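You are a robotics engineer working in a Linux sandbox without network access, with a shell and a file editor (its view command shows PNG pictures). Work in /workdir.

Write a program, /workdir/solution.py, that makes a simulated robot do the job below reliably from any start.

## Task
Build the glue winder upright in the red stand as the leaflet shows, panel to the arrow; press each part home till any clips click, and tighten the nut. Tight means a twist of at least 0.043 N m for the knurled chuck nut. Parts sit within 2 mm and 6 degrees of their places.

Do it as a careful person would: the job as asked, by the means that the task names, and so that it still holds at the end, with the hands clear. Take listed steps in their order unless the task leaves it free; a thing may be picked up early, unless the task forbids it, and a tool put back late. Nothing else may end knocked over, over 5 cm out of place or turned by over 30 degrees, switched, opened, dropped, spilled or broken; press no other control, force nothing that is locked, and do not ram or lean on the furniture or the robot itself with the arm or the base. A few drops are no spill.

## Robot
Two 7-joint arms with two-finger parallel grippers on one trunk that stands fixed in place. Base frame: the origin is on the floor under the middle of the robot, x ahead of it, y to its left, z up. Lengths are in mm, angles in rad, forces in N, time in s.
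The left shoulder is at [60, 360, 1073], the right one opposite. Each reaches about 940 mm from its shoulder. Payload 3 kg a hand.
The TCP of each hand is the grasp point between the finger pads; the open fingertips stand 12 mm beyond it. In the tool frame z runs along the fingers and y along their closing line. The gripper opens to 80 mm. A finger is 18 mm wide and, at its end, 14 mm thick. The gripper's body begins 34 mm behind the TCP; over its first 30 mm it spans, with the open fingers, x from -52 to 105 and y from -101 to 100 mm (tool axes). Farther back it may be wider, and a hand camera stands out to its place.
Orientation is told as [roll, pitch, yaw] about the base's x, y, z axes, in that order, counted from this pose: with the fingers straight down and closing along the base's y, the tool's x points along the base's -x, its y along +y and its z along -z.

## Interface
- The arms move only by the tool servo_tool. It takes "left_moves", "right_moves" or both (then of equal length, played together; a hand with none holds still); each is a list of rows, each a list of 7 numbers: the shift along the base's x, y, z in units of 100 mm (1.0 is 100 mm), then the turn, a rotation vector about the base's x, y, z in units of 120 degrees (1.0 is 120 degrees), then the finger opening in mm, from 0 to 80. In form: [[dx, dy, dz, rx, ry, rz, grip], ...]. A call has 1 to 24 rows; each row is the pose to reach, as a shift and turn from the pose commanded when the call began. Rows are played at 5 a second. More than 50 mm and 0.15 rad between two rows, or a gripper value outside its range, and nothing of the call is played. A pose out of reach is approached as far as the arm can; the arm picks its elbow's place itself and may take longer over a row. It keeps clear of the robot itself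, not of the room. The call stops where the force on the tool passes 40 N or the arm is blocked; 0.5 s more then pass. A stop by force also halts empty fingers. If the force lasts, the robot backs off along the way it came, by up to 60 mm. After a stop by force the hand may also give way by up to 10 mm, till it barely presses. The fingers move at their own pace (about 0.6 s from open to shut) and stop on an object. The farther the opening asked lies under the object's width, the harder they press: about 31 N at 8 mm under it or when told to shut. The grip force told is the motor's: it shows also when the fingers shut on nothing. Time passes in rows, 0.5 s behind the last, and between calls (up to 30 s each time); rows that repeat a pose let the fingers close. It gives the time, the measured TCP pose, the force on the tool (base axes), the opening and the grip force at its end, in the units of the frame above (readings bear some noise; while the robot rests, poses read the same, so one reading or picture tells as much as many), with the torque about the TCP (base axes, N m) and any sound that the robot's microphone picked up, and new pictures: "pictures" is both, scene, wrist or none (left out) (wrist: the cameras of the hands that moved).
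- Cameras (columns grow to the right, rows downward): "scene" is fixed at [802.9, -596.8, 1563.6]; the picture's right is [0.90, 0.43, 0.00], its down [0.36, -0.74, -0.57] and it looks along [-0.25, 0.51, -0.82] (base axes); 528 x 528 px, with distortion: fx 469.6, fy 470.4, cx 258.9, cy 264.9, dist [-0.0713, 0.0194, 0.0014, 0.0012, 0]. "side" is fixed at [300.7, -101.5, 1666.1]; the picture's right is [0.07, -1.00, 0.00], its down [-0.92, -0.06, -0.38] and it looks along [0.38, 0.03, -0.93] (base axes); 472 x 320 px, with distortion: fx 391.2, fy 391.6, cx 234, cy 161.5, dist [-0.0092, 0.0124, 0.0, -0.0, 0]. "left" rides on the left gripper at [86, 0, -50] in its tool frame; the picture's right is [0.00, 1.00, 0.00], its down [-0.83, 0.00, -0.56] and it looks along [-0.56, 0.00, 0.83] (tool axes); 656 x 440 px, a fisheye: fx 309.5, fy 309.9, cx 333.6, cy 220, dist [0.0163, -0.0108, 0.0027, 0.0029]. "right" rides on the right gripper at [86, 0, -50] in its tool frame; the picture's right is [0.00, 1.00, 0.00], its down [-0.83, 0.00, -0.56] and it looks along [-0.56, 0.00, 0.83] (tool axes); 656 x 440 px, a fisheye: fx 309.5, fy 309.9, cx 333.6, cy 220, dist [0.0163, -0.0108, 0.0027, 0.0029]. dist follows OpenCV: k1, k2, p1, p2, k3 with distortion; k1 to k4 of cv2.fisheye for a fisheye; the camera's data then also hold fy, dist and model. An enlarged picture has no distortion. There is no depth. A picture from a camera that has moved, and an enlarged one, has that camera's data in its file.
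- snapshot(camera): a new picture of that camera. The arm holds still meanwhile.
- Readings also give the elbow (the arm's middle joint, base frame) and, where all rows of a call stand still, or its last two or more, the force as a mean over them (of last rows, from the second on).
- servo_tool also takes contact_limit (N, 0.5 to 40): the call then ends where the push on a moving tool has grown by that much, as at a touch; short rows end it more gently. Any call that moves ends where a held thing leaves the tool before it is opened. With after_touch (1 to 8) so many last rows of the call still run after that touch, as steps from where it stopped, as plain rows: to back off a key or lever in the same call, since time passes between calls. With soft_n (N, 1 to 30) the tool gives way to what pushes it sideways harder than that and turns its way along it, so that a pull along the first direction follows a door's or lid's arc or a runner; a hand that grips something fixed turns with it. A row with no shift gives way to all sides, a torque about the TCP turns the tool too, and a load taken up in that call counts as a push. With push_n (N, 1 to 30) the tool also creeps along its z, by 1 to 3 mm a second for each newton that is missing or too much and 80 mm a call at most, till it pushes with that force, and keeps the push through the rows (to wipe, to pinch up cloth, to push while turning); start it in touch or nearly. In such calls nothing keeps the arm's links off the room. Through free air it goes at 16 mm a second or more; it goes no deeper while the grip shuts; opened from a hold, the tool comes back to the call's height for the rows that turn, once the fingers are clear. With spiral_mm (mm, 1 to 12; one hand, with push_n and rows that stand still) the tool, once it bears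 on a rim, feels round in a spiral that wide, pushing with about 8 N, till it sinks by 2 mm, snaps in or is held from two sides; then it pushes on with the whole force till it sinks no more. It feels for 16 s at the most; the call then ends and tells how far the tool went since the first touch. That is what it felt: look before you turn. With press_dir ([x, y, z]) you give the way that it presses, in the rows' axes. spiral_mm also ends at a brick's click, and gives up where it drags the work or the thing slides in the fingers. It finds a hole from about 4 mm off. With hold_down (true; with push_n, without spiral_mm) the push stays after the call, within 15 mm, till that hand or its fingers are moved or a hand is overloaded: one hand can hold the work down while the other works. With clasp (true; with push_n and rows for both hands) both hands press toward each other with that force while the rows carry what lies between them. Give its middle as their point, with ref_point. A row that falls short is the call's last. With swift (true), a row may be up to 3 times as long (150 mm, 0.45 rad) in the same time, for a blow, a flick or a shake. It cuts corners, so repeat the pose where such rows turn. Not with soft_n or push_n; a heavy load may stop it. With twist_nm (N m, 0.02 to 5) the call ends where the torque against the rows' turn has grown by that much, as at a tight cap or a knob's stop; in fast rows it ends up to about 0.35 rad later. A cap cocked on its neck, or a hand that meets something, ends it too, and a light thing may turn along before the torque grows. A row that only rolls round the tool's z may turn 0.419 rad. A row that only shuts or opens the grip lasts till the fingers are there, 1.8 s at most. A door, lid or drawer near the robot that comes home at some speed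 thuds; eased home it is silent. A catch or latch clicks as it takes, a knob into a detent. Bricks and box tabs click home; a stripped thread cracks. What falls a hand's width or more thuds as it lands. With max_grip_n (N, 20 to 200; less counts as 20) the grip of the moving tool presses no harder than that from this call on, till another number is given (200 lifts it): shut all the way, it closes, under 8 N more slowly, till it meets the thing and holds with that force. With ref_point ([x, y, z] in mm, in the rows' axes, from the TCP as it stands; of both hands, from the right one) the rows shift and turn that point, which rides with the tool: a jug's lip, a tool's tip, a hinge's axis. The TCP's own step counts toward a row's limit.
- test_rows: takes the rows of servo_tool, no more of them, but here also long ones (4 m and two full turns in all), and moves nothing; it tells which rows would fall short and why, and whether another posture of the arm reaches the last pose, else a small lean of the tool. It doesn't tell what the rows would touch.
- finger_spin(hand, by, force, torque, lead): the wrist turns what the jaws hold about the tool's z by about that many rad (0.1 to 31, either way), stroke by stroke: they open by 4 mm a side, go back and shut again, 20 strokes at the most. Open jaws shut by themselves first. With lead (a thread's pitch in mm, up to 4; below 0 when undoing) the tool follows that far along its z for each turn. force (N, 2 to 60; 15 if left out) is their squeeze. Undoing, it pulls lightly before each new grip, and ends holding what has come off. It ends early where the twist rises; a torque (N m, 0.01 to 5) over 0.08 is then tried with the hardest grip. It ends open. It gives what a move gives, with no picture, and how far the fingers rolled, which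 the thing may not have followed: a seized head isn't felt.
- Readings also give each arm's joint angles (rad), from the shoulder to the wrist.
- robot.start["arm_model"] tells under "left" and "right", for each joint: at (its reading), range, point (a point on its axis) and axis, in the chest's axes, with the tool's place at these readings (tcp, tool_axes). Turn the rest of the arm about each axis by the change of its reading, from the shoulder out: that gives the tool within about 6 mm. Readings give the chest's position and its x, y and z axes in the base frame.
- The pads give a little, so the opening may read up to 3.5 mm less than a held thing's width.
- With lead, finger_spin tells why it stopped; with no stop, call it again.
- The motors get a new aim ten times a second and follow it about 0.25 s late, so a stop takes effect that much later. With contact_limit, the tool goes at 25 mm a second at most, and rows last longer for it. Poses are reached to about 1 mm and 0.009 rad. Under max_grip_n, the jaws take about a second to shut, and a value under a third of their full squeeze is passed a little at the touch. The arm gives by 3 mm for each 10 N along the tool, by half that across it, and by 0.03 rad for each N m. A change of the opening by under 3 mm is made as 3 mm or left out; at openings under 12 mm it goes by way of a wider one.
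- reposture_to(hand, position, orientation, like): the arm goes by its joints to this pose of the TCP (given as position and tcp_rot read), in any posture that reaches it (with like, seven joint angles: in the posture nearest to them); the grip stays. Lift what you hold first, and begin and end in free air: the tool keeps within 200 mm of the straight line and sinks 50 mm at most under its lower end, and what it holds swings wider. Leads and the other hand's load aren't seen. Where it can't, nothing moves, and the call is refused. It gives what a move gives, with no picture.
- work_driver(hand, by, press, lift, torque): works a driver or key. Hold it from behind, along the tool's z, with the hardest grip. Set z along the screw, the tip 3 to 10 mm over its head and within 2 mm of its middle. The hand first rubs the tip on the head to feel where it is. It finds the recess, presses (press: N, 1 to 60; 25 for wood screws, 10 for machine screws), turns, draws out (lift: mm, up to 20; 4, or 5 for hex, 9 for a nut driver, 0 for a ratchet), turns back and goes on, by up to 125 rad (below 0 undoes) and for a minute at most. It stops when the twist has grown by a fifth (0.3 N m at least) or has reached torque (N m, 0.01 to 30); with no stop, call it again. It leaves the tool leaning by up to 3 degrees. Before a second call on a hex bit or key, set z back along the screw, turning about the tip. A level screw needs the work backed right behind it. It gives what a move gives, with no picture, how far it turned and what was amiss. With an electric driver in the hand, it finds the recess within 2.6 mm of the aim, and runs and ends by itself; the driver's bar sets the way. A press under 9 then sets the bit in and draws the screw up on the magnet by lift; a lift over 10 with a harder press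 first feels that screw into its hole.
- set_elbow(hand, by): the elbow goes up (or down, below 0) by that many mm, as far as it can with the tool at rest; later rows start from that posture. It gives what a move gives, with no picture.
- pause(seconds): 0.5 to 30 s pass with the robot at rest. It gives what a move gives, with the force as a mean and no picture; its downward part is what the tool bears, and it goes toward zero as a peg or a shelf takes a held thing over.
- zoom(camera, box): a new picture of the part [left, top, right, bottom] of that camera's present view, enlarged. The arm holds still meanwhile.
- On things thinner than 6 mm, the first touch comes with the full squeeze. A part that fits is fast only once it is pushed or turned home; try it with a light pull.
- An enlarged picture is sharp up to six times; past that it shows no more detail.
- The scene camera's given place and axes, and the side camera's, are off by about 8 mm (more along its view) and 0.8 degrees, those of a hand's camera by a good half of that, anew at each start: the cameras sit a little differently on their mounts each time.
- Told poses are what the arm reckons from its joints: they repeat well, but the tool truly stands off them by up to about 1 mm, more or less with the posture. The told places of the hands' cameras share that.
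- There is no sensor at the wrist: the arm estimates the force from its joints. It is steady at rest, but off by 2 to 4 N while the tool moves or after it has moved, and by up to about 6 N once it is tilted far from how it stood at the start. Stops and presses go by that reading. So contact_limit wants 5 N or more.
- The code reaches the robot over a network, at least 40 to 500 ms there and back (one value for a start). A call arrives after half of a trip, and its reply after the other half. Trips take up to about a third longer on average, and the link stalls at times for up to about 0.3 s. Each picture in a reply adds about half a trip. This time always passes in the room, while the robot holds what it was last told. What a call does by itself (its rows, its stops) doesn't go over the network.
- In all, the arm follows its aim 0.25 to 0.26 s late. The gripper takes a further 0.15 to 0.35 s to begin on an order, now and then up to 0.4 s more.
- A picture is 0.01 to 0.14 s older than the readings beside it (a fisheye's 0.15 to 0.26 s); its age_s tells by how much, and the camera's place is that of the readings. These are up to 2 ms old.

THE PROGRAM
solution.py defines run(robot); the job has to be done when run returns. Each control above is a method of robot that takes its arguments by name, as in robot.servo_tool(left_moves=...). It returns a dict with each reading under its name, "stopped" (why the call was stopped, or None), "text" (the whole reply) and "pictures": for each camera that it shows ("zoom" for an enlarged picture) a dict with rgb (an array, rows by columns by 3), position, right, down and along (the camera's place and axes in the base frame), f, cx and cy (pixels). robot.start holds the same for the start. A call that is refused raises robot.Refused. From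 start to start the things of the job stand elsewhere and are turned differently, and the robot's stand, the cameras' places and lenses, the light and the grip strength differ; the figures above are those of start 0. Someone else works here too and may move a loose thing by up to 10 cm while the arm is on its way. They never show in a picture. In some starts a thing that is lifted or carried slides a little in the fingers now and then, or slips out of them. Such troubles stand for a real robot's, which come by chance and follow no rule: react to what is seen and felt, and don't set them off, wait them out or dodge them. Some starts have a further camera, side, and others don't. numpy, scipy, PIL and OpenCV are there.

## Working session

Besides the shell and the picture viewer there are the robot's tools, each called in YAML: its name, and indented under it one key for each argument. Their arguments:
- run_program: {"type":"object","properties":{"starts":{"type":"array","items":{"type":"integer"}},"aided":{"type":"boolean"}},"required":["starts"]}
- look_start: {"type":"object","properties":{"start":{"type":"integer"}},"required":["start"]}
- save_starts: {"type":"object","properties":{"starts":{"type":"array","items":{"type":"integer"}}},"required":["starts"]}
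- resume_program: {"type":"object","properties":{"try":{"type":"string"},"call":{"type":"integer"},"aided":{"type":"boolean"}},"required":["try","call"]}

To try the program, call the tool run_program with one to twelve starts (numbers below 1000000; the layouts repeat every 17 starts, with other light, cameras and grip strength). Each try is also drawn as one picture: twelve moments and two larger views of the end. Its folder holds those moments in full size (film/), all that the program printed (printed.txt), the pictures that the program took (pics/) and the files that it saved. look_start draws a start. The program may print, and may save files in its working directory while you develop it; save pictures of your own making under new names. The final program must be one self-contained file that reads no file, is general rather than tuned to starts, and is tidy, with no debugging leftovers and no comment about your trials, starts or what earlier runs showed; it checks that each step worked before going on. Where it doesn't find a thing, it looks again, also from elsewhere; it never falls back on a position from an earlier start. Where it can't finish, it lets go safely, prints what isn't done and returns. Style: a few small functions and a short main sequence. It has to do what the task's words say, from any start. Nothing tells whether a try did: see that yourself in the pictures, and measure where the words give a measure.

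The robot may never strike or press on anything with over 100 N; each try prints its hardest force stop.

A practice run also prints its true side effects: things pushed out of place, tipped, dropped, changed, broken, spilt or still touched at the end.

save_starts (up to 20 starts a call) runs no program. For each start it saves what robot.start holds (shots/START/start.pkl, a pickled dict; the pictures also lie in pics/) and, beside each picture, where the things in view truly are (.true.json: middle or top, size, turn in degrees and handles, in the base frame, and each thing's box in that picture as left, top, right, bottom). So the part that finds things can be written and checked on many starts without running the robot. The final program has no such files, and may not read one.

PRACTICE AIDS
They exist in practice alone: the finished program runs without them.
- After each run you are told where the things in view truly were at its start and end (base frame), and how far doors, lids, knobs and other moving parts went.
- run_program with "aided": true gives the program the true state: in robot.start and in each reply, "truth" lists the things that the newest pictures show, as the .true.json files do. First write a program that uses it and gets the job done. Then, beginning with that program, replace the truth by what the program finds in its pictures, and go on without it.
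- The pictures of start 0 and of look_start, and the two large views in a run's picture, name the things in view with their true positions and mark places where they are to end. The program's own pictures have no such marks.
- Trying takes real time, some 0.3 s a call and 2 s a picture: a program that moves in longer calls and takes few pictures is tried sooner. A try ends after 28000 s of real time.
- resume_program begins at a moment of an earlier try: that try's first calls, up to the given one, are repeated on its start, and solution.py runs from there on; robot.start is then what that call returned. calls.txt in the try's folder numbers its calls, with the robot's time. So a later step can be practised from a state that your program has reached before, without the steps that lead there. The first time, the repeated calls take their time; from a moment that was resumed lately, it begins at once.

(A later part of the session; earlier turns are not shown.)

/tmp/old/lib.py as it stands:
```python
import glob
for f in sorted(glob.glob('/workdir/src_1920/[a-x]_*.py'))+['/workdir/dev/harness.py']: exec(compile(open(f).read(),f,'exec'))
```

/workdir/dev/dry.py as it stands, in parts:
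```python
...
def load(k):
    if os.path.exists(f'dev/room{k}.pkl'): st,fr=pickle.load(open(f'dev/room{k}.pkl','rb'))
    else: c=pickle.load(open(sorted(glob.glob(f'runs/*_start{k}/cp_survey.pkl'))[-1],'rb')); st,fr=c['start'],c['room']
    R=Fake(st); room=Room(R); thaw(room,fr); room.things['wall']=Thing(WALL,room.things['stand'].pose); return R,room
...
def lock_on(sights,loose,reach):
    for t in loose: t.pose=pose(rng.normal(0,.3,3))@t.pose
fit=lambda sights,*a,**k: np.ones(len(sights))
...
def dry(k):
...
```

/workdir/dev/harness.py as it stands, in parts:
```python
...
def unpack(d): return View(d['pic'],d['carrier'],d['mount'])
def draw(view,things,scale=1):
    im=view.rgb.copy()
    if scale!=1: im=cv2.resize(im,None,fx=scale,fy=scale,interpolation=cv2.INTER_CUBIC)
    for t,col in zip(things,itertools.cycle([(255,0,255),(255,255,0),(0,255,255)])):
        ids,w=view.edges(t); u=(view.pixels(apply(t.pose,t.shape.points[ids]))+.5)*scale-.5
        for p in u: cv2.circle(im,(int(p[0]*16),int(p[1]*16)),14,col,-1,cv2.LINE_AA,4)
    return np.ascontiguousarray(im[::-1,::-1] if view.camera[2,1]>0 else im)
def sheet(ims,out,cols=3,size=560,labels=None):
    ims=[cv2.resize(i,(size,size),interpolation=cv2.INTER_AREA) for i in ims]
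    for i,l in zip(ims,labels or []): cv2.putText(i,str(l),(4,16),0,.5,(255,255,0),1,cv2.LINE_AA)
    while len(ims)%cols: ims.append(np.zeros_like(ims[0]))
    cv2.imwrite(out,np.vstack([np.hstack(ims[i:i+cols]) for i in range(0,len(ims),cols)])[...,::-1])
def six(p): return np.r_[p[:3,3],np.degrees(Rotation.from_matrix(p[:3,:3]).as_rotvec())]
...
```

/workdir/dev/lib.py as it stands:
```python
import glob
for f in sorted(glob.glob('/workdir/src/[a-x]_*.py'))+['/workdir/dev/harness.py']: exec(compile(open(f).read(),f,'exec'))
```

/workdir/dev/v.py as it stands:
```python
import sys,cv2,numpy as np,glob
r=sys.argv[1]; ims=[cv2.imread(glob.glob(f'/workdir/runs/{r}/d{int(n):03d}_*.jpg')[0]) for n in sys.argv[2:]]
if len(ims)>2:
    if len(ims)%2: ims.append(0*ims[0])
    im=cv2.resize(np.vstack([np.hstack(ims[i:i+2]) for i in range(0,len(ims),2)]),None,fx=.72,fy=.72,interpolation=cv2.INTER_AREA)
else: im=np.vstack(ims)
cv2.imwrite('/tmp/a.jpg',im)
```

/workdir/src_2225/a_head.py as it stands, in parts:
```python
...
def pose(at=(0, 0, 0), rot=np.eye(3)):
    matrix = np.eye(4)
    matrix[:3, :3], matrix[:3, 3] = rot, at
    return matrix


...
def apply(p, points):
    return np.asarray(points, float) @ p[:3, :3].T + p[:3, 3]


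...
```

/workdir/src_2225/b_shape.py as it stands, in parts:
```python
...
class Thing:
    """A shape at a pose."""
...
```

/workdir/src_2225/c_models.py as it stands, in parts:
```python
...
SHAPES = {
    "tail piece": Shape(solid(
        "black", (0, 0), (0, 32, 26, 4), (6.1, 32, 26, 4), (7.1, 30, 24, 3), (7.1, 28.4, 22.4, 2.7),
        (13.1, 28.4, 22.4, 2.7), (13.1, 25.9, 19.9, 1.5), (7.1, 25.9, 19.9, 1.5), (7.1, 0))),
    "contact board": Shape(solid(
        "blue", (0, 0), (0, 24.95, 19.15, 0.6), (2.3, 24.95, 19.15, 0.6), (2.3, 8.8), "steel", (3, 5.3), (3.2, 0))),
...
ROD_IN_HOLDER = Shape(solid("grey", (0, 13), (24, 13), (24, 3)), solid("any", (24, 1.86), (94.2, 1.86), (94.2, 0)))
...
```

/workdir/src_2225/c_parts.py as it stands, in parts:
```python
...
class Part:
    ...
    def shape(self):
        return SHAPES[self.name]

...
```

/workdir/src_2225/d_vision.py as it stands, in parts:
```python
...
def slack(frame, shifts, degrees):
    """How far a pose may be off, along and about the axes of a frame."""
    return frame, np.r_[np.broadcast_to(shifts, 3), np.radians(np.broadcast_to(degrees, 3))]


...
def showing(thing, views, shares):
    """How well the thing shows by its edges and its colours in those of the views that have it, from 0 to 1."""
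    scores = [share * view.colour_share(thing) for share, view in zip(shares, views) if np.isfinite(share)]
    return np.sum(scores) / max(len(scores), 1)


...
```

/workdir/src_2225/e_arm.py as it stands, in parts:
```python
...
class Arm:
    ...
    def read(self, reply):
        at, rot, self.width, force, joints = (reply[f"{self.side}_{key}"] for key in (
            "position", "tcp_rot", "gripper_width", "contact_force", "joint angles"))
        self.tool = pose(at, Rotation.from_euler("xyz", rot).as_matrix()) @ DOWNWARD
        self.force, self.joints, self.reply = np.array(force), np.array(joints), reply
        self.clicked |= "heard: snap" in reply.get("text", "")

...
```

```bash
cd /workdir; cat src/d_vision.py src/d_wsearch.py; grep -n -i "rod" src/c_models.py src/h_survey.py src/f_room.py src/e_arm.py
```

```text
# ---------------------------------------------------------------- seeing

SLANTS = 8


def colour_maps(rgb):
    """For each colour, how well each pixel agrees with it, from 0 to 1."""
    hue, saturation, brightness = cv2.split(cv2.cvtColor(np.clip(rgb / 255, 0, 1), cv2.COLOR_RGB2HSV))
    channels = ((hue + 30) % 360 - 30, 8), (saturation, 0.12), (brightness, 0.08)
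    return [np.prod([np.clip(1 + np.minimum(values - low, high - values) / soft, 0, 1)
                     for (values, soft), (low, high) in zip(channels, ranges)], axis=0) for ranges in COLOURS.values()]


def edge_maps(image):
    """For each slant, how clearly an edge of that slant passes by each pixel, from 0 to 1."""
    right, down = cv2.Sobel(image, -1, 1, 0) / 8, cv2.Sobel(image, -1, 0, 1) / 8
    slants = np.arange(SLANTS, dtype=np.float32) * np.pi / SLANTS
    slopes = np.array([np.linalg.norm(right * np.cos(a) + down * np.sin(a), axis=2) for a in slants])
    edges = np.maximum(slopes - 1.5 * np.roll(slopes, SLANTS // 2, axis=0) - 0.004, 0) / (slopes + 0.03)
    return [cv2.GaussianBlur(each, (0, 0), 0.8) for each in edges]


class View:
    """An enlarged picture, the camera's pose on what carries it, and the things that may stand in its way."""

    def __init__(self, picture, carrier, mount, screens=()):
        self.focal, self.centre = picture["f"], np.array([picture["cx"], picture["cy"]])
        self.carrier, self.mount, self.screens = carrier, Thing(None, mount), list(screens)
        self.image = cv2.GaussianBlur(np.log(picture["rgb"].astype(np.float32) + 25), (0, 0), 1.0)
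        self.maps = {}

    @property
    def camera(self):
        return self.carrier @ self.mount.pose

    @property
    def eye(self):
        return self.camera[:3, 3]

    def pixels(self, points):
        local = apply(inverse(self.camera), points)
        return local[..., :2] / np.maximum(local[..., 2:], 1) * self.focal + self.centre

    def point_at(self, pixel, height):
        ray = self.camera[:3, :3] @ np.r_[(pixel - self.centre) / self.focal, 1]
        return self.eye + ray * (height - self.eye[2]) / min(ray[2], -0.05)

    def scale(self, point):
        """Pixels per mm at this point."""
        return self.focal / max((point - self.eye) @ self.camera[:3, 2], 1)

    def shows(self, points, thing=None):
        """Which of these points (of the thing) lie in the picture with nothing in their way."""
        pixels = self.pixels(points)
        shown = np.all((pixels > 4) & (pixels < np.array(self.image.shape[1::-1]) - 5), axis=1)
        for screen in self.screens:
            if thing is None or screen.shape is not thing.shape:
                shown[shown] = ~screen.hides(self.eye, points[shown])
        return shown

    def edges(self, thing):
        """The numbers of the thing's edge points that show, and how much each counts."""
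        chosen, weights = thing.shape.edges_from(apply(inverse(thing.pose), self.eye))
        shown = self.shows(apply(thing.pose, thing.shape.points[chosen]), thing)
        return chosen[shown], weights[shown]

    def trace(self, thing, chosen):
        """These edge points in the room and in the picture, and the way across each edge in the picture."""
        points = apply(thing.pose, thing.shape.points[chosen])
        pixels = self.pixels(points)
        along = self.pixels(points + 0.01 * thing.shape.tangents[chosen] @ thing.pose[:3, :3].T) - pixels
        return points, pixels, unit(along[:, ::-1] * (1, -1))

    def nearest_edges(self, pixels, across, width):
        """How many pixels across from each place the picture has its best edge, and how sure that is (0 to 1)."""
        steps = np.arange(-int(3 * width) - 3, int(3 * width) + 4)
        lines = pixels[:, None] + steps[None, :, None] * across[:, None]
        beside = across[:, None, ::-1] * (2, -2)
        profile = sum(cv2.remap(self.image, (lines + k * beside).astype(np.float32), None, cv2.INTER_LINEAR,
                                borderMode=cv2.BORDER_REPLICATE) for k in (-1, 0, 1)) / 3
        slope = np.linalg.norm(profile[:, 2:] - profile[:, :-2], axis=2)
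        before, here, after = slope[:, :-2], slope[:, 1:-1], slope[:, 2:]
        offsets = steps[2:-2] + np.clip((before - after) / np.minimum(2 * (before - 2 * here + after), -1e-9), -0.5, 0.5)
        peaks = (here >= before) & (here > after) & (here > 0.02)
        sure = peaks * here / (here + 0.08) * np.exp(-(offsets / width) ** 2 / 2)
        return offsets[np.arange(len(pixels)), sure.argmax(axis=1)], sure.max(axis=1)

    def evidence(self, grain):
        """The edge and colour maps of the picture, shrunk by about this many pixels to one, and the exact factor."""
        shrink = min(1.0, 1.5 ** -np.round(np.log(grain) / np.log(1.5)))
        if shrink not in self.maps:
            small = cv2.resize(self.image, None, fx=shrink, fy=shrink, interpolation=cv2.INTER_AREA)
            self.maps[shrink] = (np.array(edge_maps(small) + colour_maps(np.exp(small) - 25)) * 255).astype(np.uint8)
        return self.maps[shrink], shrink

    def colour_dots(self, thing, chosen):
        """The pixels, maps and weights of those of these dots that show; each colour counts about the same."""
        points = apply(thing.pose, thing.shape.dots[chosen])
        shown = self.shows(points, thing)
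        colours = thing.shape.dot_colours[chosen][shown]
        weights = 1 / (np.bincount(colours, minlength=1)[colours] + 3)
        return self.pixels(points[shown]), SLANTS + colours, weights / max(weights.sum(), 1e-9)

    def rgb_at(self, pixels):
        return np.exp(self.image[tuple(np.round(pixels[:, ::-1]).astype(int).T)]) - 25

    def colour_share(self, thing):
        """How well the picture has the thing's colours where they belong, from 0 to 1."""
        pixels, layers, weights = self.colour_dots(thing, thing.shape.dots_from(apply(inverse(thing.pose), self.eye)))
        if not len(pixels):
            return 0.0
        return np.array(colour_maps(self.rgb_at(pixels)[None]))[layers - SLANTS, 0, np.arange(len(pixels))] @ weights

    def shades(self, thing, colour):
        """How the thing's dots of that colour show."""
        pixels, layers, _ = self.colour_dots(thing, thing.shape.dots_from(apply(inverse(thing.pose), self.eye)))
        return self.rgb_at(pixels[layers == SLANTS + list(COLOURS).index(colour)])

    def match(self, thing, reach, grain=0.35):
        """How well the thing fits the picture at best when shifted by up to reach (mm), and that shift in pixels."""
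        chosen, counts, dots = thing.shape.sketch_from(apply(inverse(thing.pose), self.eye))
        points, pixels, across = self.trace(thing, chosen)
        shown = self.shows(points, thing)
        if shown.sum() < 6:
            return 0.0, np.zeros(2)
        slants = np.round(np.arctan2(across[:, 1], across[:, 0]) / np.pi * SLANTS).astype(int) % SLANTS
        dot_pixels, dot_layers, dot_weights = self.colour_dots(thing, dots)
        scale = self.scale(thing.middle)
        maps, shrink = self.evidence(grain * scale)
        span = int(reach * scale * shrink) + 1
        cells = np.round((np.r_[pixels[shown], dot_pixels] + 0.5) * shrink - 0.5).astype(int)[:, ::-1]
        low, high = cells.min(axis=0) - span, cells.max(axis=0) + span + 1
        piece = np.pad(maps[:, max(low[0], 0):high[0], max(low[1], 0):high[1]],
                       [(0, 0), *np.maximum(np.c_[-low, high - maps.shape[1:]], 0)])
        windows = np.lib.stride_tricks.sliding_window_view(piece, (2 * span + 1, 2 * span + 1), axis=(1, 2))
        windows = windows[(np.r_[slants[shown], dot_layers], *(cells - low - span).T)]
        edges = np.einsum("n,nij->ij", (counts[shown] / counts[shown].sum()).astype(np.float32), windows[:shown.sum()])
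        colours = np.einsum("n,nij->ij", dot_weights.astype(np.float32), windows[shown.sum():])
        scores = edges / 255 * (0.3 + 0.7 * colours / 255) * np.sqrt(counts[shown].sum() / counts.sum())
        best = np.unravel_index(scores.argmax(), scores.shape)
        return scores[best], (np.array(best[::-1]) - span) / shrink


def slack(frame, shifts, degrees):
    """How far a pose may be off, along and about the axes of a frame."""
    return frame, np.r_[np.broadcast_to(shifts, 3), np.radians(np.broadcast_to(degrees, 3))]


def levers(frame, points, ways):
    """How far points move along these ways for each shift and turn of the frame."""
    return np.c_[ways @ frame[:3, :3], np.cross(points - frame[:3, 3], ways) @ frame[:3, :3]]


def fit(sights, loose, reaches=(), widths=(0.5, 0.4, 0.3, 0.2, 0.15, 0.1, 0.1)):
    """Moves the loose things and camera mounts till the edges of each (view, thing) lie on those of the picture.

    First each thing is matched as a whole within the reaches, then edge by edge within the widths.
    Gives for each sight the share of its edges that was found, or nan where it hardly shows."""
    columns = {item: slice(6 * i, 6 * i + 6) for i, item in enumerate(loose)}
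    stiffness = np.concatenate([spread for _, spread in loose.values()]) ** -2.0
    moved = np.zeros(len(stiffness))
    for round_, width in enumerate((*reaches, *widths), -len(reaches)):
        if round_ in (-len(reaches), 0, 4):
            edges = [view.edges(thing) for view, thing in sights]
        normal, pull, shares = np.diag(stiffness), -stiffness * moved, np.full(len(sights), np.nan)
        for i, ((view, thing), (chosen, weights)) in enumerate(zip(sights, edges)):
            if len(chosen) < 6:
                continue
            points, pixels, across = view.trace(thing, chosen)
            scale = view.scale(points.mean(axis=0))
            if round_ < 0:
                score, offset = view.match(thing, width, max(min(width / 8, 0.35), width / 25))
                reach, offsets, sure = 1.5 * scale, across @ offset, np.full(len(chosen), score ** 2)
            else:
                reach = max(width * scale, 0.7)
                offsets, sure = view.nearest_edges(pixels, across, reach)
            ways = np.c_[across, -np.sum(across * (pixels - view.centre), axis=1) / view.focal] @ view.camera[:3, :3].T
            slopes = np.zeros((len(chosen), len(moved)))
            if thing in loose:
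                slopes[:, columns[thing]] = levers(loose[thing][0], points, ways)
            if view.mount in loose:
                slopes[:, columns[view.mount]] = -levers(view.carrier @ loose[view.mount][0], points, ways)
            weighted = slopes.T * sure * weights * (scale / (2 * reach)) ** 2
            normal, pull = normal + weighted @ slopes, pull + weighted @ offsets / scale
            shares[i] = sure @ weights / weights.sum()
        step = np.linalg.solve(normal, pull)
        moved += step
        for item, (frame, _) in loose.items():
            item.pose = frame @ nudge(step[columns[item]]) @ inverse(frame) @ item.pose
    return shares


def lock_on(sights, loose, reach):
    """A fit from that far off. It is made twice, as it may first catch on the edges next to the right ones."""
    fit(sights, loose, (reach, 2.5), (0.5, 0.4, 0.3))
    return fit(sights, loose, (1.2,), (0.25, 0.2, 0.15, 0.1, 0.1))


def showing(thing, views, shares):
    """How well the thing shows by its edges and its colours in those of the views that have it, from 0 to 1."""
    scores = [share * view.colour_share(thing) for share, view in zip(shares, views) if np.isfinite(share)]
    return np.sum(scores) / max(len(scores), 1)


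def best_of(views, thing, changes, play, degrees, reach, enough=1.0, in_each=0.0):
    """Locks the thing on to the views, and unless it shows well enough, also after each change of its pose.

    A change is kept only if clearly more edges then bear the thing out, and that share of them in each view."""
    needed, at = -np.inf, thing.pose
    for changed, change in enumerate((np.eye(4), *changes)):
        trial = Thing(thing.shape, at @ about(thing.shape.dots.mean(axis=0) * Z, change))
        shares = lock_on([(view, trial) for view in views], {trial: slack(pose(trial.middle), play, degrees)}, reach)
        score, length = showing(trial, views, shares), sum(view.edges(trial)[1].sum() for view in views)
        if (score - 0.15) * length > needed and (not changed or np.nan_to_num(shares).min() >= in_each):
            needed, thing.pose = (1.1 * score - 0.14) * length, trial.pose
            if score > enough:
                return


def blueness(views, thing):
    """Votes of the thing's blue dots: three for each that shows clearly bluer than the grey ones, else one against."""
    tints = [[np.log(view.shades(thing, colour) + 25) @ (-1, 0, 1) for colour in ("blue", "grey")] for view in views]
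    return sum(np.where(blue > np.median(grey) + 0.4, 3, -1).sum() for blue, grey in tints if len(grey))


def right_way_round(views, thing, play, degrees):
    """Locks the thing on to the views, turned over if they show it so. The housing's front is known by its buttons."""
    best_of(views, thing, FLIPS, play, degrees, 6)
    other_way = Thing(thing.shape, thing.pose @ turn(Z, 180))
    if thing.shape is SHAPES["housing"] and blueness(views, other_way) > blueness(views, thing) + 2:
        thing.pose = other_way.pose


def swing_on(views, thing, pivot):
    """Leans the thing about the pivot till it fits the first view, then along that one's sight till it fits the second."""
    sight_line = views[0].eye - pivot
    for view in views:
        axis = unit(sight_line * (1, 1, 0) if view is views[0] else np.cross(sight_line, thing.pose[:3, 2]))
        trials = [Thing(thing.shape, about(pivot, turn(axis, degrees)) @ thing.pose)
                  for degrees in sorted(np.arange(-15, 15.1, 0.5), key=abs)]
        thing.pose = max(trials, key=lambda trial: view.match(trial, 1.2, 0.25)[0]).pose
    fit([(view, thing) for view in views], {thing: slack(pose(pivot), (1, 1, 0.05), 0.3)}, (1.2,), (0.2, 0.15))


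# ---------------------------------------------------------------- finding things

def resting(shape, rest, yaw, at):
    """The shape with its weight over the point and its lowest spot at that height."""
    dots = apply(turn(Z, yaw) @ rest, shape.dots)
    return Thing(shape, shift(*(at - np.r_[dots[:, :2].mean(axis=0), dots[:, 2].min()])) @ turn(Z, yaw) @ rest)


def turned(thing, degrees):
    """The thing, turned about the vertical through its middle."""
    return Thing(thing.shape, about(thing.middle, turn(Z, degrees)) @ thing.pose)


def likely_places(view, size, colour, height):
    """Points at this height where the picture has the colour and edges that run in more than one direction."""
    scale = view.scale(view.point_at(np.array(view.image.shape[1::-1]) / 2, height))
    maps, shrink = view.evidence(0.7 * scale)
    blurred = np.array([cv2.GaussianBlur(np.float32(each) / 255, (0, 0), size * scale * shrink)
                        for each in (*maps[:SLANTS], maps[SLANTS + list(COLOURS).index(colour)])])
    heat = np.minimum(blurred[:SLANTS // 2], blurred[SLANTS // 2:SLANTS]).mean(axis=0) * np.minimum(blurred[-1] * 8, 1)
    peaks = np.argwhere((heat == cv2.dilate(heat, np.ones((9, 9)))) & (heat > 0.006))
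    places = np.reshape([view.point_at((peak[::-1] + 0.5) / shrink, height)
                         for peak in peaks[np.argsort(-heat[tuple(peaks.T)])]], (-1, 3))
    return places[view.shows(places)]


def best_match(view, things, reach, grain):
    """That of the things which fits the view best when shifted level by up to reach, so shifted, with its score."""
    (score, offset), thing = max(((view.match(thing, reach, grain), thing) for thing in things), key=lambda pair: pair[0][0])
    place = view.point_at(view.pixels(thing.middle) + offset, thing.middle[2])
    return score, Thing(thing.shape, pose(place - thing.middle) @ thing.pose)


def confirm(thing, views, play=(3, 3, 8), lean=6):
    """Fits the thing to all views that show it, the first one first, and tells how well it shows in them."""
    def loose():
        return {thing: slack(pose(thing.middle), play, (lean, lean, 6))}

    fit([(views[0], thing)], loose(), widths=(1.2, 0.8, 0.6, 0.4))
    views = [view for view in views if view.shows(thing.dots[::5], thing).mean() > 0.6]
    if not views:
        return 0.0
    cameras = {view.mount: slack(view.mount.pose, 0.5, 0.05) for view in views}
    shares = fit([(view, thing) for view in views], {**loose(), **cameras}, (np.max(play), 2))
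    for mount, (was, _) in cameras.items():
        mount.pose = was
    return np.mean(np.nan_to_num(shares) * [view.colour_share(thing) for view in views]) * (1 if len(views) > 1 else 0.8)


def search(views, shape, colour, stances, height, allowed=lambda point: True, effort=1, mark=None):
    """The likeliest poses of the shape in these views, for some (rest, yaw), each with its score and the best first.

    The mark is the height up to which it catches the eye, if not all of it does."""
    things, matches, found = [resting(shape, rest, yaw, height * Z) for rest, yaw in stances], [], []
    striking = shape.dots if mark is None else shape.dots[shape.dots[:, 2] < mark]
    spots = [apply(thing.pose, striking.mean(axis=0)) for thing in things]
    size = np.linalg.norm(apply(things[-1].pose, striking)[:, :2].std(axis=0))
    for view in views:
        places = filter(allowed, likely_places(view, np.clip(size / 2, 3, 9), colour, height))
        for place in itertools.islice(places, effort * max(3, 20 // len(stances))):
            there = [Thing(shape, pose(view.point_at(view.pixels(place), spot[2]) - spot) @ thing.pose)
                     for spot, thing in zip(spots, things)]
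            matches.append((*best_match(view, there, 4 + size, max(size / 20, 0.6)), view))
    for score, thing, view in sorted(matches, key=lambda match: -match[0])[:6 * effort]:
        if score > 0.15 and not any(good > 0.35 and np.linalg.norm(thing.middle - other.middle) < 12 for good, other in found):
            found.append((confirm(thing, [view] + [other for other in views if other is not view]), thing))
    return sorted(found, key=lambda pair: -pair[0])
src/c_models.py:70:    "rod": Shape(solid("dull", (0, 0), (0, 1.86), (89.7, 1.86), (94.2, 1.45), (94.2, 0))),
src/c_models.py:88:ROD_IN_HOLDER = Shape(solid("grey", (0, 13), (24, 13), (24, 3)), solid("any", (24, 1.86), (94.2, 1.86), (94.2, 0)))
src/f_room.py:120:                *itertools.product((0, 50, 110), repeat=2)]
```

```bash
cd /workdir; grep -H "measure rod" runs/03[6-9]*/log.txt runs/04[0-2]*/log.txt | cut -c1-170 | sed 's/  */ /g'; python3 dev/v.py 045_start79 487 511; cp /tmp/a.jpg /tmp/a79.jpg; python3 dev/v.py 045_start81 535 549; sed -n 1,97p src/c_models.py | cut -c1-170 | sed -n '1,30p;66,97p'
```

```text
runs/036_start35/log.txt: measure rod True moved [0.64 0.08 4.07] 1.3 [726.59 -76.67 747.39 0. 0. -5.34] low 1.74 vs truth [0.59 0.33 2.49] yaw -46.0 tilt 1.0
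runs/037_start35/log.txt: measure rod True moved [ 0.4 -0.39 2.46] 1.3 [726.35 -77.13 745.78 0. 0. -5.29] low 0.13 vs truth [ 0.35 -0.14 0.88] yaw -46.0 tilt 
runs/038_start39/log.txt: measure rod True moved [-0.64 -0.15 1.02] 1.4 [768.64 87.68 744.02 -0. 0. -0.24] low -1.38 vs truth [ 0.64 -1.32 -0.88] yaw -45.0 tilt
runs/038_start40/log.txt: measure rod True moved [0.04 0.65 2.75] 1.7 [847.41 55.3 746.34 -0. 0. -0.87] low 1.53 vs truth [-0.59 1.3 1.44] yaw -47.0 tilt 1.0
runs/038_start46/log.txt: measure rod False moved [ 0.48 -0.94 0.43] 1.3 [ 753.82 -143.09 743.92 0. 0. -0.77] low -1.71 vs truth [-0.18 -0.1 -0.98] yaw -94
runs/039_start47/log.txt: measure rod True moved [ 0.43 -0.12 1.78] 1.5 [804.03 -17.38 746.04 0. 0. -3.53] low 0.82 vs truth [0.03 0.61 1.14] yaw -45.0 tilt 1.0
runs/039_start50/log.txt: measure rod True moved [-2.66 1.38 2.09] 1.7 [ 668.44 -495.93 744.32 -0. 0. -1.71] low -0.23 vs truth [-1.55 0.07 -0.58] yaw -89.
runs/039_start51/log.txt: measure rod True moved [0.51 1.37 4.94] 1.7 [802.7 -85.74 749.76 0. 0. -4.67] low 4.61 vs truth [-1.3 2.25 4.86] yaw -45.0 tilt 1.0
runs/040_start59/log.txt: measure rod True moved [ 0.56 -0.11 1.69] 2.5 [749.17 -87.06 745.02 0. 0. -3.37] low 0.08 vs truth [ 0.17 -0.07 0.12] yaw -42.0 tilt 
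runs/040_start61/log.txt: measure rod True moved [-2.58 -0.43 4.08] 0.9 [ 787.07 -126.46 747.05 -0. -0. 1.73] low 1.68 vs truth [-0.93 0.54 2.15] yaw -43.0
runs/040_start62/log.txt: measure rod True moved [ 0.33 -0.71 0.34] 1.8 [750.58 28.84 744.71 -0. 0. 0.61] low -0.77 vs truth [ 0.58 -0.15 -0.19] yaw -47.0 tilt
runs/040_start63/log.txt: measure rod True moved [-0.5 -0.24 0.72] 1.6 [ 753.14 -142.12 745.81 0. 0. -1.75] low -0.83 vs truth [ 0.14 -0.12 0.91] yaw -94.
runs/040_start66/log.txt: measure rod True moved [ 0.14 -0.28 4.92] 1.1 [ 769.9 -127.04 747.69 0. 0. 0.53] low 3.08 vs truth [-0.1 0.96 2.79] yaw -38.0
runs/042_start68/log.txt: measure rod True moved [0.79 0.1 5.7 ] 1.5 [804.07 -87.63 749.46 0. 0. -1.99] low 5.04 vs truth [0.07 0.37 4.56] yaw -45.0 tilt 1.0
runs/042_start70/log.txt: measure rod True moved [ 0.19 -1.01 2.33] 1.5 [732.79 -89.39 746.22 -0. 0. -2.53] low 0.91 vs truth [-0.21 -0.39 1.32] yaw -45.0 tilt 
runs/042_start72/log.txt: measure rod True moved [ 0.16 -0.74 3.8 ] 2.9 [804.91 -34.13 746.39 0. 0. 0.02] low 1.92 vs truth [ 0.91 -0.14 1.49] yaw -46.0 tilt 
runs/042_start75/log.txt: measure rod True moved [0.94 0.08 0.89] 1.7 [ 807.2 -113.12 745.12 -0. 0. -0.97] low 0.41 vs truth [ 0.2 -0.12 0.22] yaw -42.0 ti


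# ---------------------------------------------------------------- the kit and the gripper

def slab(z, wide, near, far):
    return outline(z, wide, far - near, 0) + (0, (near + far) / 2, 0)


def block(low, high, colour="steel"):
    size, foot = np.subtract(high, low), np.add(high, low)[:2] / 2
    return solid(colour, (0, 0), (0, *size[:2], 0), (size[2], *size[:2], 0), (size[2], 0), at=shift(*foot, low[2]))


def post(x, y, width, height):
    return solid("any", (0, width), (height, width), (height, 0), at=shift(x, y))


def at_pins(*profile):
    return [solid(*profile, at=shift(x=x)) for x in (-10.6, 10.6)]


def housing_shape():
    tube, bore, front = (32, 26, 4), (28.8, 22.8, 2.5), shift(y=-13) @ turn(X, 90)
    ribs = [item for z in np.arange(5.1, 21, 3) for item in ((z - 0.3, *tube), "any", (z + 0.3, *tube), "grey")]
    return Shape(solid("grey", (0, *bore), (0, *tube), *ribs, (90, *tube), (90, *bore), "any", (0, *bore)),
                 patch("black", [(-9.8, 26.7), (9.8, 26.7), (9.8, 84.6), (-9.8, 84.6)], front),
                 *[patch("blue", outline(0, 12), front @ shift(y=z, z=0.3)) for z in (37, 75)], dots=1200)


STAND = Shape(
    "chuck body": Shape(solid(
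        "gold", (0, 5), (0, 12.65), (10, 12.65), (10, 9.1), (18.7, 9.1), (18.7, 5.5), (0, 5))),
    "collet": Shape(solid(
        "dull", (0, 0), (0, 4.9), (9.45, 4.9), "copper", (9.45, 6.3), (13.15, 6.3), (13.15, 3.85), (11, 2.2), (11, 0))),
    "rod": Shape(solid("dull", (0, 0), (0, 1.86), (89.7, 1.86), (94.2, 1.45), (94.2, 0))),
    "nut": Shape(solid("blue", (0, 9), (0, 15.95), (15.6, 15.95), (15.6, 5.6), (14.6, 3), (0, 9))),
}

FINGER = Shape(
    solid("black", slab(-4.9, 0, 5, 5), slab(-4.9, 17.1, 0, 9.45), slab(10.45, 17.1, 0, 9.45), slab(12.5, 10.65, 0, 9.45),
          slab(12.5, 0, 5, 5)),
    solid("white", slab(-4.9, 17.1, 9.45, 14.4), slab(10.45, 17.1, 9.45, 14.2), slab(12.5, 10.65, 9.45, 14.2),
          slab(12.5, 0, 12, 12)),
    solid("white", slab(-37.2, 19.7, 17.8, 28.4), slab(-22.05, 21, 17.4, 25.1), slab(-4.9, 17.1, 8.15, 15.65)),
    solid("white", slab(-37.2, 19.7, 11.5, 17.8), slab(-23.2, 21, 11.5, 17.4), slab(-22.05, 20.3, 12.7, 17.4),
          slab(-22.05, 0, 15, 15)), spacing=0.7)
FINGERS_WHITE = np.array([0.88, 1, 1.07])  # as a camera without a colour cast shows it
PAD = np.array([[-8.7, 0, -4.7], [-8.7, 0, 10.3], [-5.8, 0, 12.55], [5.8, 0, 12.55], [8.7, 0, 10.3], [8.7, 0, -4.7]])
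HAND = np.array([[(-21, -102, -100), (21, 102, -34)], [(-53, -20, -78), (-20, 20, -41)], [(70, -14, -84), (97, 14, -46)],
                 [(97, -14, -78), (108, 14, -55)], [(20, -9, -100), (80, 9, -66)], [(-46, -46, -150), (46, 46, -100)]], float)
PALM = Shape(*[block(*box) for box in HAND[:2]], spacing=50)

ROD_IN_HOLDER = Shape(solid("grey", (0, 13), (24, 13), (24, 3)), solid("any", (24, 1.86), (94.2, 1.86), (94.2, 0)))
BOLTS = Shape(block((-11, -53, 0), (11, 53, 3)), *[post(0, y, 9, 7) for y in (-44.5, 44.5)], dots=500)
BOARD = Shape(solid("any", (0, 140, 260, 6), (5, 140, 260, 6), (5, 0)), spacing=4)
POSTS = {"left board": Shape(post(35, -98, 12, 12.5), post(-35, 30, 12, 12.5), dots=150),
         "right board": Shape(post(-35, -97, 10, 12.5), post(35, -97, 16, 10), post(35, -38, 17, 12), post(-35, 97, 13, 29))}
LEAFLET = Shape(solid("any", (-2, 0), (-2, 420, 326, 0), (0, 420, 326, 0), (0, 0), at=turn(X, 54) @ shift(y=163)),
                patch("white", [(-210, 0), (210, 0), (210, 10), (-210, 10)], turn(X, 54)), spacing=8, dots=2500)
NEXT_KIT = Shape(block((270, 6, 0), (372, 98, 5)), block((288, 30, 5), (352, 78, 24)), block((420, 22, 0), (560, 85, 35)),
                 solid("any", slab(0, 440, 168, 400), slab(270, 440, 364, 400), at=shift(x=488)), spacing=100, dots=4000)
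WALL = Shape(block((-1000, 510, 0), (1000, 512, 700)), spacing=1000, dots=1500)
```

View /tmp/a79.jpg

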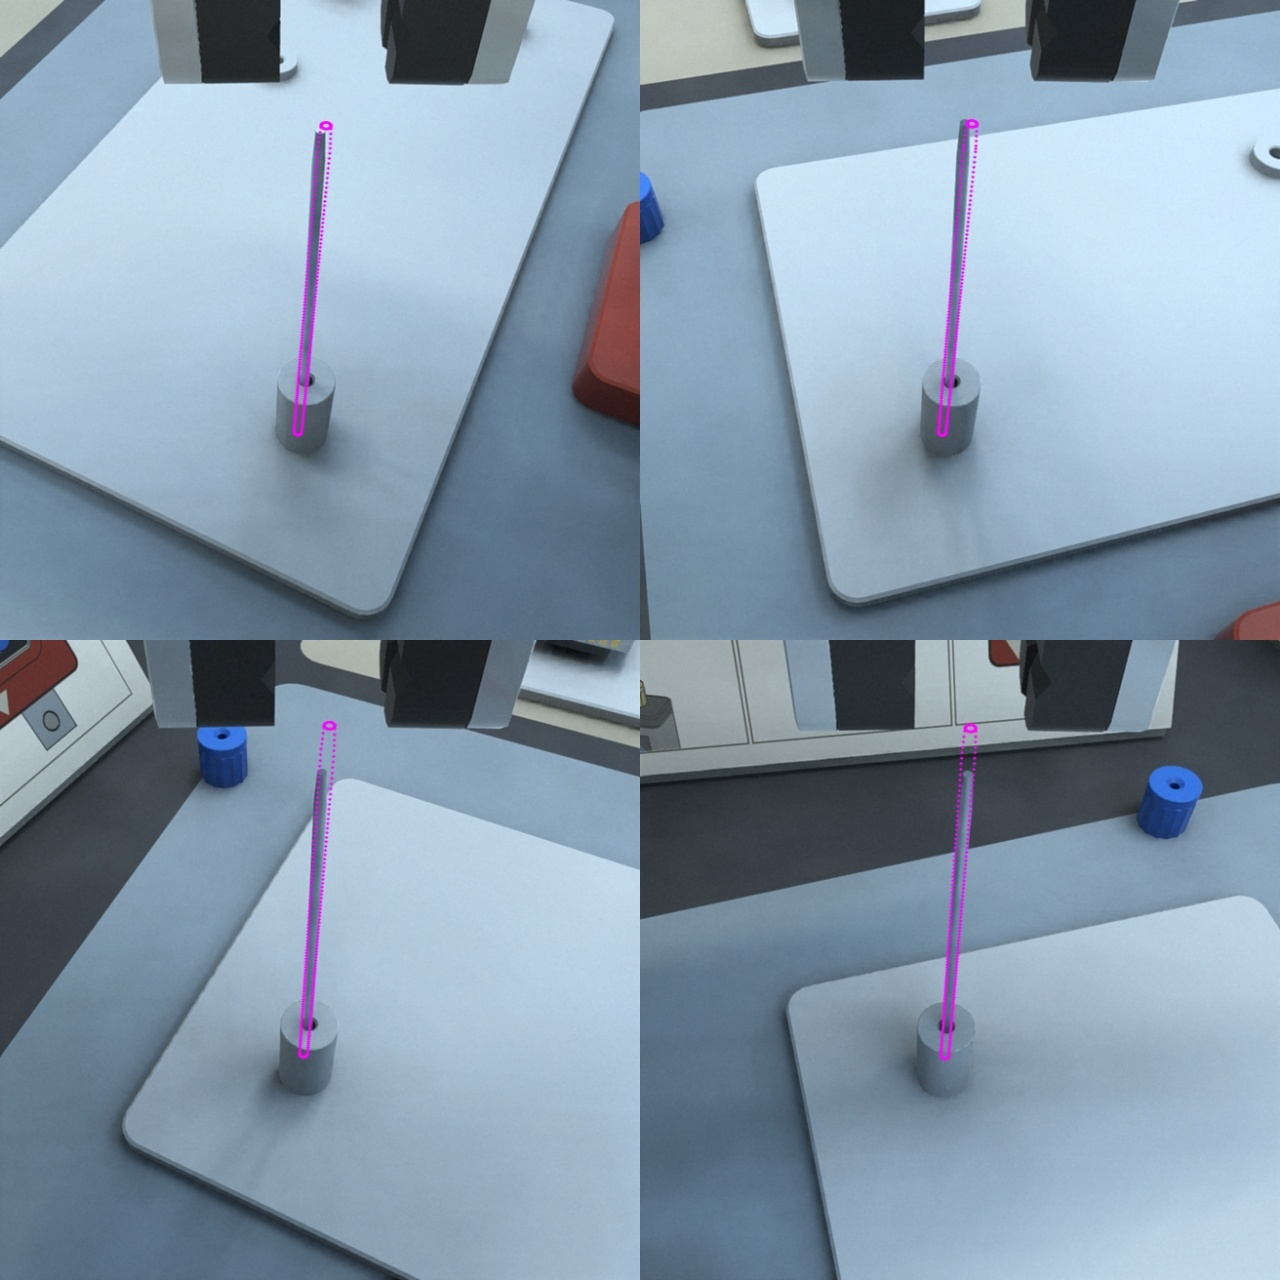

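View /tmp/a.jpg

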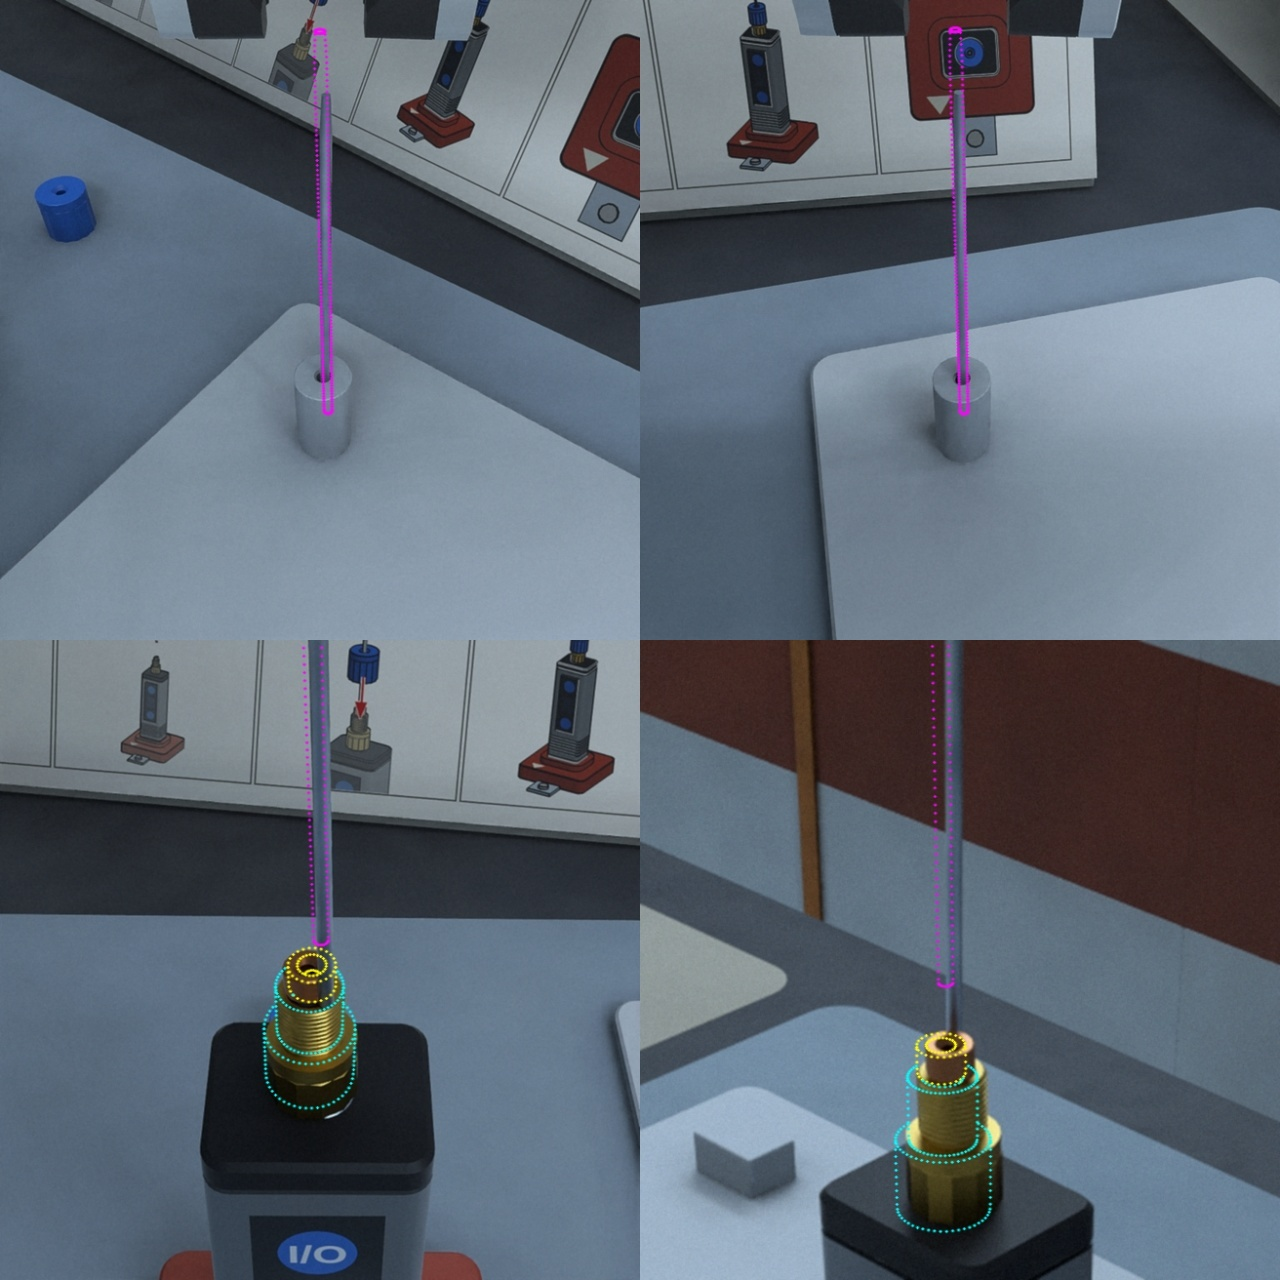

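```bash
cd /workdir; cat > /tmp/t6.py <<'E'
import sys,glob,re; args=sys.argv[1:]; sys.argv=sys.argv[:1]
exec(open('dev/dry.py').read().split("\nfor k in")[0].split("\nif __name__")[0])
ims=[];labs=[]
for run_ in args:
    d='runs/'+run_
    try: c=pickle.load(open(d+'/cp_collet.pkl','rb'))
    except Exception: continue
    for f in sorted(glob.glob(d+'/d*_m.pkl'),key=lambda f:int(re.findall(r'd(\d+)_m',f)[0])):
        if int(re.findall(r'd(\d+)_m',f)[0])<c['calls']: continue
        p=pickle.load(open(f,'rb'))
        if p['things'][0][0]!='rod' or abs(p['things'][0][1][2,2])<.9: continue
        views=[unpack(v) for v in p['views']]
        at=c['room']['things']['rod'].copy(); at=pose(np.r_[at[:2,3],c['room']['table']+5])
        out=[]
        both=Thing(ROD_IN_HOLDER,at)
        sh=lock_on([(v,both) for v in views],{both:slack(both.pose,(4,4,0.1),(1.5,1.5,0.1))},6)
        rod=Thing(SHAPES['rod'],both.pose)
        s1=showing(both,views,np.nan_to_num(sh))
        a=rod.pose.copy()
        sh=fit([(v,rod) for v in views],{rod:slack(rod.pose,(1,1,0.01),(1,1,0.1))},(1.2,),(0.25,0.2,0.15,0.1))
        print(run_,f[-10:],'both %.2f rod %.2f'%(s1,showing(rod,views,np.nan_to_num(sh))),'d',(rod.middle-apply(at,rod.shape.middle)),six(rod.pose)[2:5],'top moved',apply(rod.pose,75*Z)-apply(a,75*Z),flush=True)
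        ims+= [draw(v,[rod]) for v in views]; labs+=[run_]*2
sheet(ims[:16],'/tmp/a.jpg',cols=4,size=480,labels=labs)
E
timeout 200 python3 /tmp/t6.py 045_start79 045_start81 045_start80 045_start91 044_start78 043_start69 045_start84 045_start90 044_start109 044_start76 044_start88 043_start100 043_start77 043_start82 042_start68 042_start70 042_start72 042_start75 038_start46
```

```text
Traceback (most recent call last):
  File "/tmp/t6.py", line 18, in <module>
    s1=showing(both,views,np.nan_to_num(sh))
  File "/workdir/src/d_vision.py", line 203, in showing
    scores = [share * view.colour_share(thing) for share, view in zip(shares, views) if np.isfinite(share)]
                                                                  ~~~^^^^^^^^^^^^^^^
TypeError: 'NoneType' object is not iterable
```

```bash
cd /workdir; for r in 79 80 81 84 90 91; do echo == $r; grep -E "Trouble:|Refused|^missing|stopped in row.*(passed|40)|NO WAY|rod stands" runs/045_start$r/log.txt | cut -c1-150 | grep -v "no way to bring the rod\|rod NO WAY" | head -24; done
```

```text
== 79
missing []
   # 449 servo_tool heard: snap|stopped in row 2 (left hand): the force on the tool passed its limit at 40 N (the readings are from after the stop); t
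<run_path>.Trouble: the left arm was stopped in row 7 (left hand): the held thing left the tool; the commanded pose is now the measured one
== 80
missing []
<run_path>.Trouble: something is in the way of the right hand
  rod stands [675.19 -13.71 868.72  -0.87   5.02   0.09]
  rod stands [675.24 -13.89 868.49   2.97  -2.26  -0.09]
  rod stands [675.16 -14.44 868.2   -1.67   2.39  -0.56]
  rod stands [674.86 -14.83 868.37  -0.23   4.49  -0.62]
  rod stands [674.9  -14.4  868.06   3.8   -1.47  -0.73]
<run_path>.Trouble: the rod doesn't stay upright
  rod stands [675.04 -14.81 868.39   3.02  -1.46   0.11]
  rod stands [674.71 -14.84 868.55  -0.15  -0.67  -0.15]
== 81
missing []
   # 481 servo_tool stopped in row 2 (right hand): the force on the tool passed its limit at 40 N (the readings are from after the stop); the commande
<run_path>.Trouble: the rod doesn't go into the collet
== 84
missing []
  rod stands [ 575.62 -365.05  868.18   -2.18   -3.76    0.2 ]
  rod stands [ 575.22 -364.43  868.57    4.44   -0.1     0.67]
  rod stands [ 574.56 -364.85  868.92   -0.23    4.4     0.29]
  rod stands [ 575.22 -364.09  868.52   -0.68    0.8    -0.14]
== 90
missing []
   # 427 servo_tool stopped in row 2 (left hand): the force on the tool passed its limit at 40 N (the readings are from after the stop); the commanded
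  rod stands [629.88 114.68 868.05  -2.16  -3.07   0.05]
  rod stands [628.91 114.45 867.12  -0.09   0.03   0.36]
== 91
missing []
<run_path>.Trouble: the fingers didn't get the rod
  rod stands [663.52  78.03 868.28  -1.03   5.31  -0.37]
  rod stands [664.7   77.65 868.41   0.96  -0.02  -0.71]
```

```bash
cd /workdir; cat dev/lib.py | head -20; sed -i "2s#.*#exec(open('dev/lib.py').read())#" /tmp/t6.py; timeout 200 python3 /tmp/t6.py 045_start79 045_start81 045_start80 045_start91 044_start78 043_start69 045_start84 045_start90 044_start109 044_start76 044_start88 043_start100 043_start77 043_start82 042_start68 042_start70 042_start72 042_start75 038_start46
```

```text
import glob
for f in sorted(glob.glob('/workdir/src/[a-x]_*.py'))+['/workdir/dev/harness.py']: exec(compile(open(f).read(),f,'exec'))
045_start79 d487_m.pkl both 0.59 rod 0.60 d [ 0.54 -0.   -0.12] [744.97  -0.34   1.27] top moved [-0.01  0.02 -0.  ]
045_start79 d511_m.pkl both 0.54 rod 0.55 d [ 0.62  0.3  -0.09] [745.    -0.32   1.26] top moved [-0.   -0.01  0.  ]
045_start81 d535_m.pkl both 0.44 rod 0.41 d [ 1.62  1.23 -0.16] [745.33  -0.18   1.08] top moved [ 0.05  0.03 -0.  ]
045_start80 d519_m.pkl both 0.32 rod 0.38 d [-0.54  0.12 -0.05] [745.74   0.79   0.51] top moved [-0.02 -0.02 -0.  ]
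045_start80 d533_m.pkl both 0.44 rod 0.44 d [-1.03 -0.24 -0.01] [745.79   0.77   1.  ] top moved [-0.02  0.    0.  ]
045_start91 d483_m.pkl both 0.40 rod 0.34 d [0.05 0.41 0.03] [744.1   -0.17   0.82] top moved [-0.01 -0.    0.  ]
045_start91 d495_m.pkl both 0.52 rod 0.47 d [ 0.9   0.19 -0.17] [743.91  -0.16   1.3 ] top moved [-0.04 -0.02  0.  ]
044_start78 d527_m.pkl both 0.56 rod 0.54 d [-1.05 -0.09 -0.07] [744.84   0.05  -0.78] top moved [-0.01 -0.   -0.  ]
043_start69 d524_m.pkl both 0.53 rod 0.51 d [ 1.21  0.8  -0.01] [745.29  -0.05  -1.33] top moved [ 0.01 -0.01  0.  ]
045_start84 d504_m.pkl both 0.43 rod 0.47 d [-0.25 -0.86 -0.1 ] [745.87   1.02   0.96] top moved [0.01 0.   0.  ]
045_start90 d483_m.pkl both 0.45 rod 0.39 d [-0.42 -0.2   0.09] [744.18   0.35   0.14] top moved [0.07 0.04 0.  ]
044_start109 d526_m.pkl both 0.38 rod 0.38 d [ 0.79  0.31 -0.06] [745.34  -0.34   1.3 ] top moved [ 0.   -0.02 -0.  ]
044_start76 d596_m.pkl both 0.48 rod 0.50 d [ 0.61  0.42 -0.08] [745.19  -0.35   1.35] top moved [-0.04 -0.02  0.  ]
044_start88 d486_m.pkl both 0.57 rod 0.56 d [ 1.41  0.08 -0.13] [744.22  -0.24   1.33] top moved [-0.   -0.01 -0.  ]
043_start100 d576_m.pkl both 0.44 rod 0.51 d [ 0.38  0.74 -0.08] [745.09  -0.43   1.11] top moved [-0.07 -0.01  0.  ]
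043_start77 d480_m.pkl both 0.32 rod 0.15 d [-0.44  2.35 -0.03] [745.07  -0.81   0.76] top moved [-0.54  1.46 -0.01]
043_start77 d495_m.pkl both 0.42 rod 0.36 d [ 0.44  0.63 -0.13] [744.97  -0.34   0.39] top moved [ 1.6  -0.22  0.  ]
043_start82 d622_m.pkl both 0.44 rod 0.42 d [-2.57 -0.6  -0.11] [745.96   0.32  -1.04] top moved [0.01 0.   0.  ]
042_start68 d538_m.pkl both 0.54 rod 0.54 d [ 1.79  0.22 -0.15] [744.28  -0.15   1.13] top moved [-0.03 -0.    0.  ]
042_start70 d520_m.pkl both 0.49 rod 0.51 d [ 1.1  -0.87 -0.08] [745.25  -0.16   1.58] top moved [-0.02  0.01  0.  ]
042_start72 d480_m.pkl both 0.48 rod 0.43 d [ 0.7  -0.73 -0.04] [744.45  -0.23   1.23] top moved [ 0.    0.02 -0.  ]
042_start75 d525_m.pkl both 0.45 rod 0.44 d [ 1.84  0.44 -0.14] [744.58  -0.34   1.19] top moved [ 0.04 -0.01 -0.  ]
038_start46 d592_m.pkl both 0.32 rod 0.28 d [ 1.18 -1.16 -0.05] [745.59   0.96   0.39] top moved [ 0.03  0.02 -0.  ]
```

View /tmp/a.jpg

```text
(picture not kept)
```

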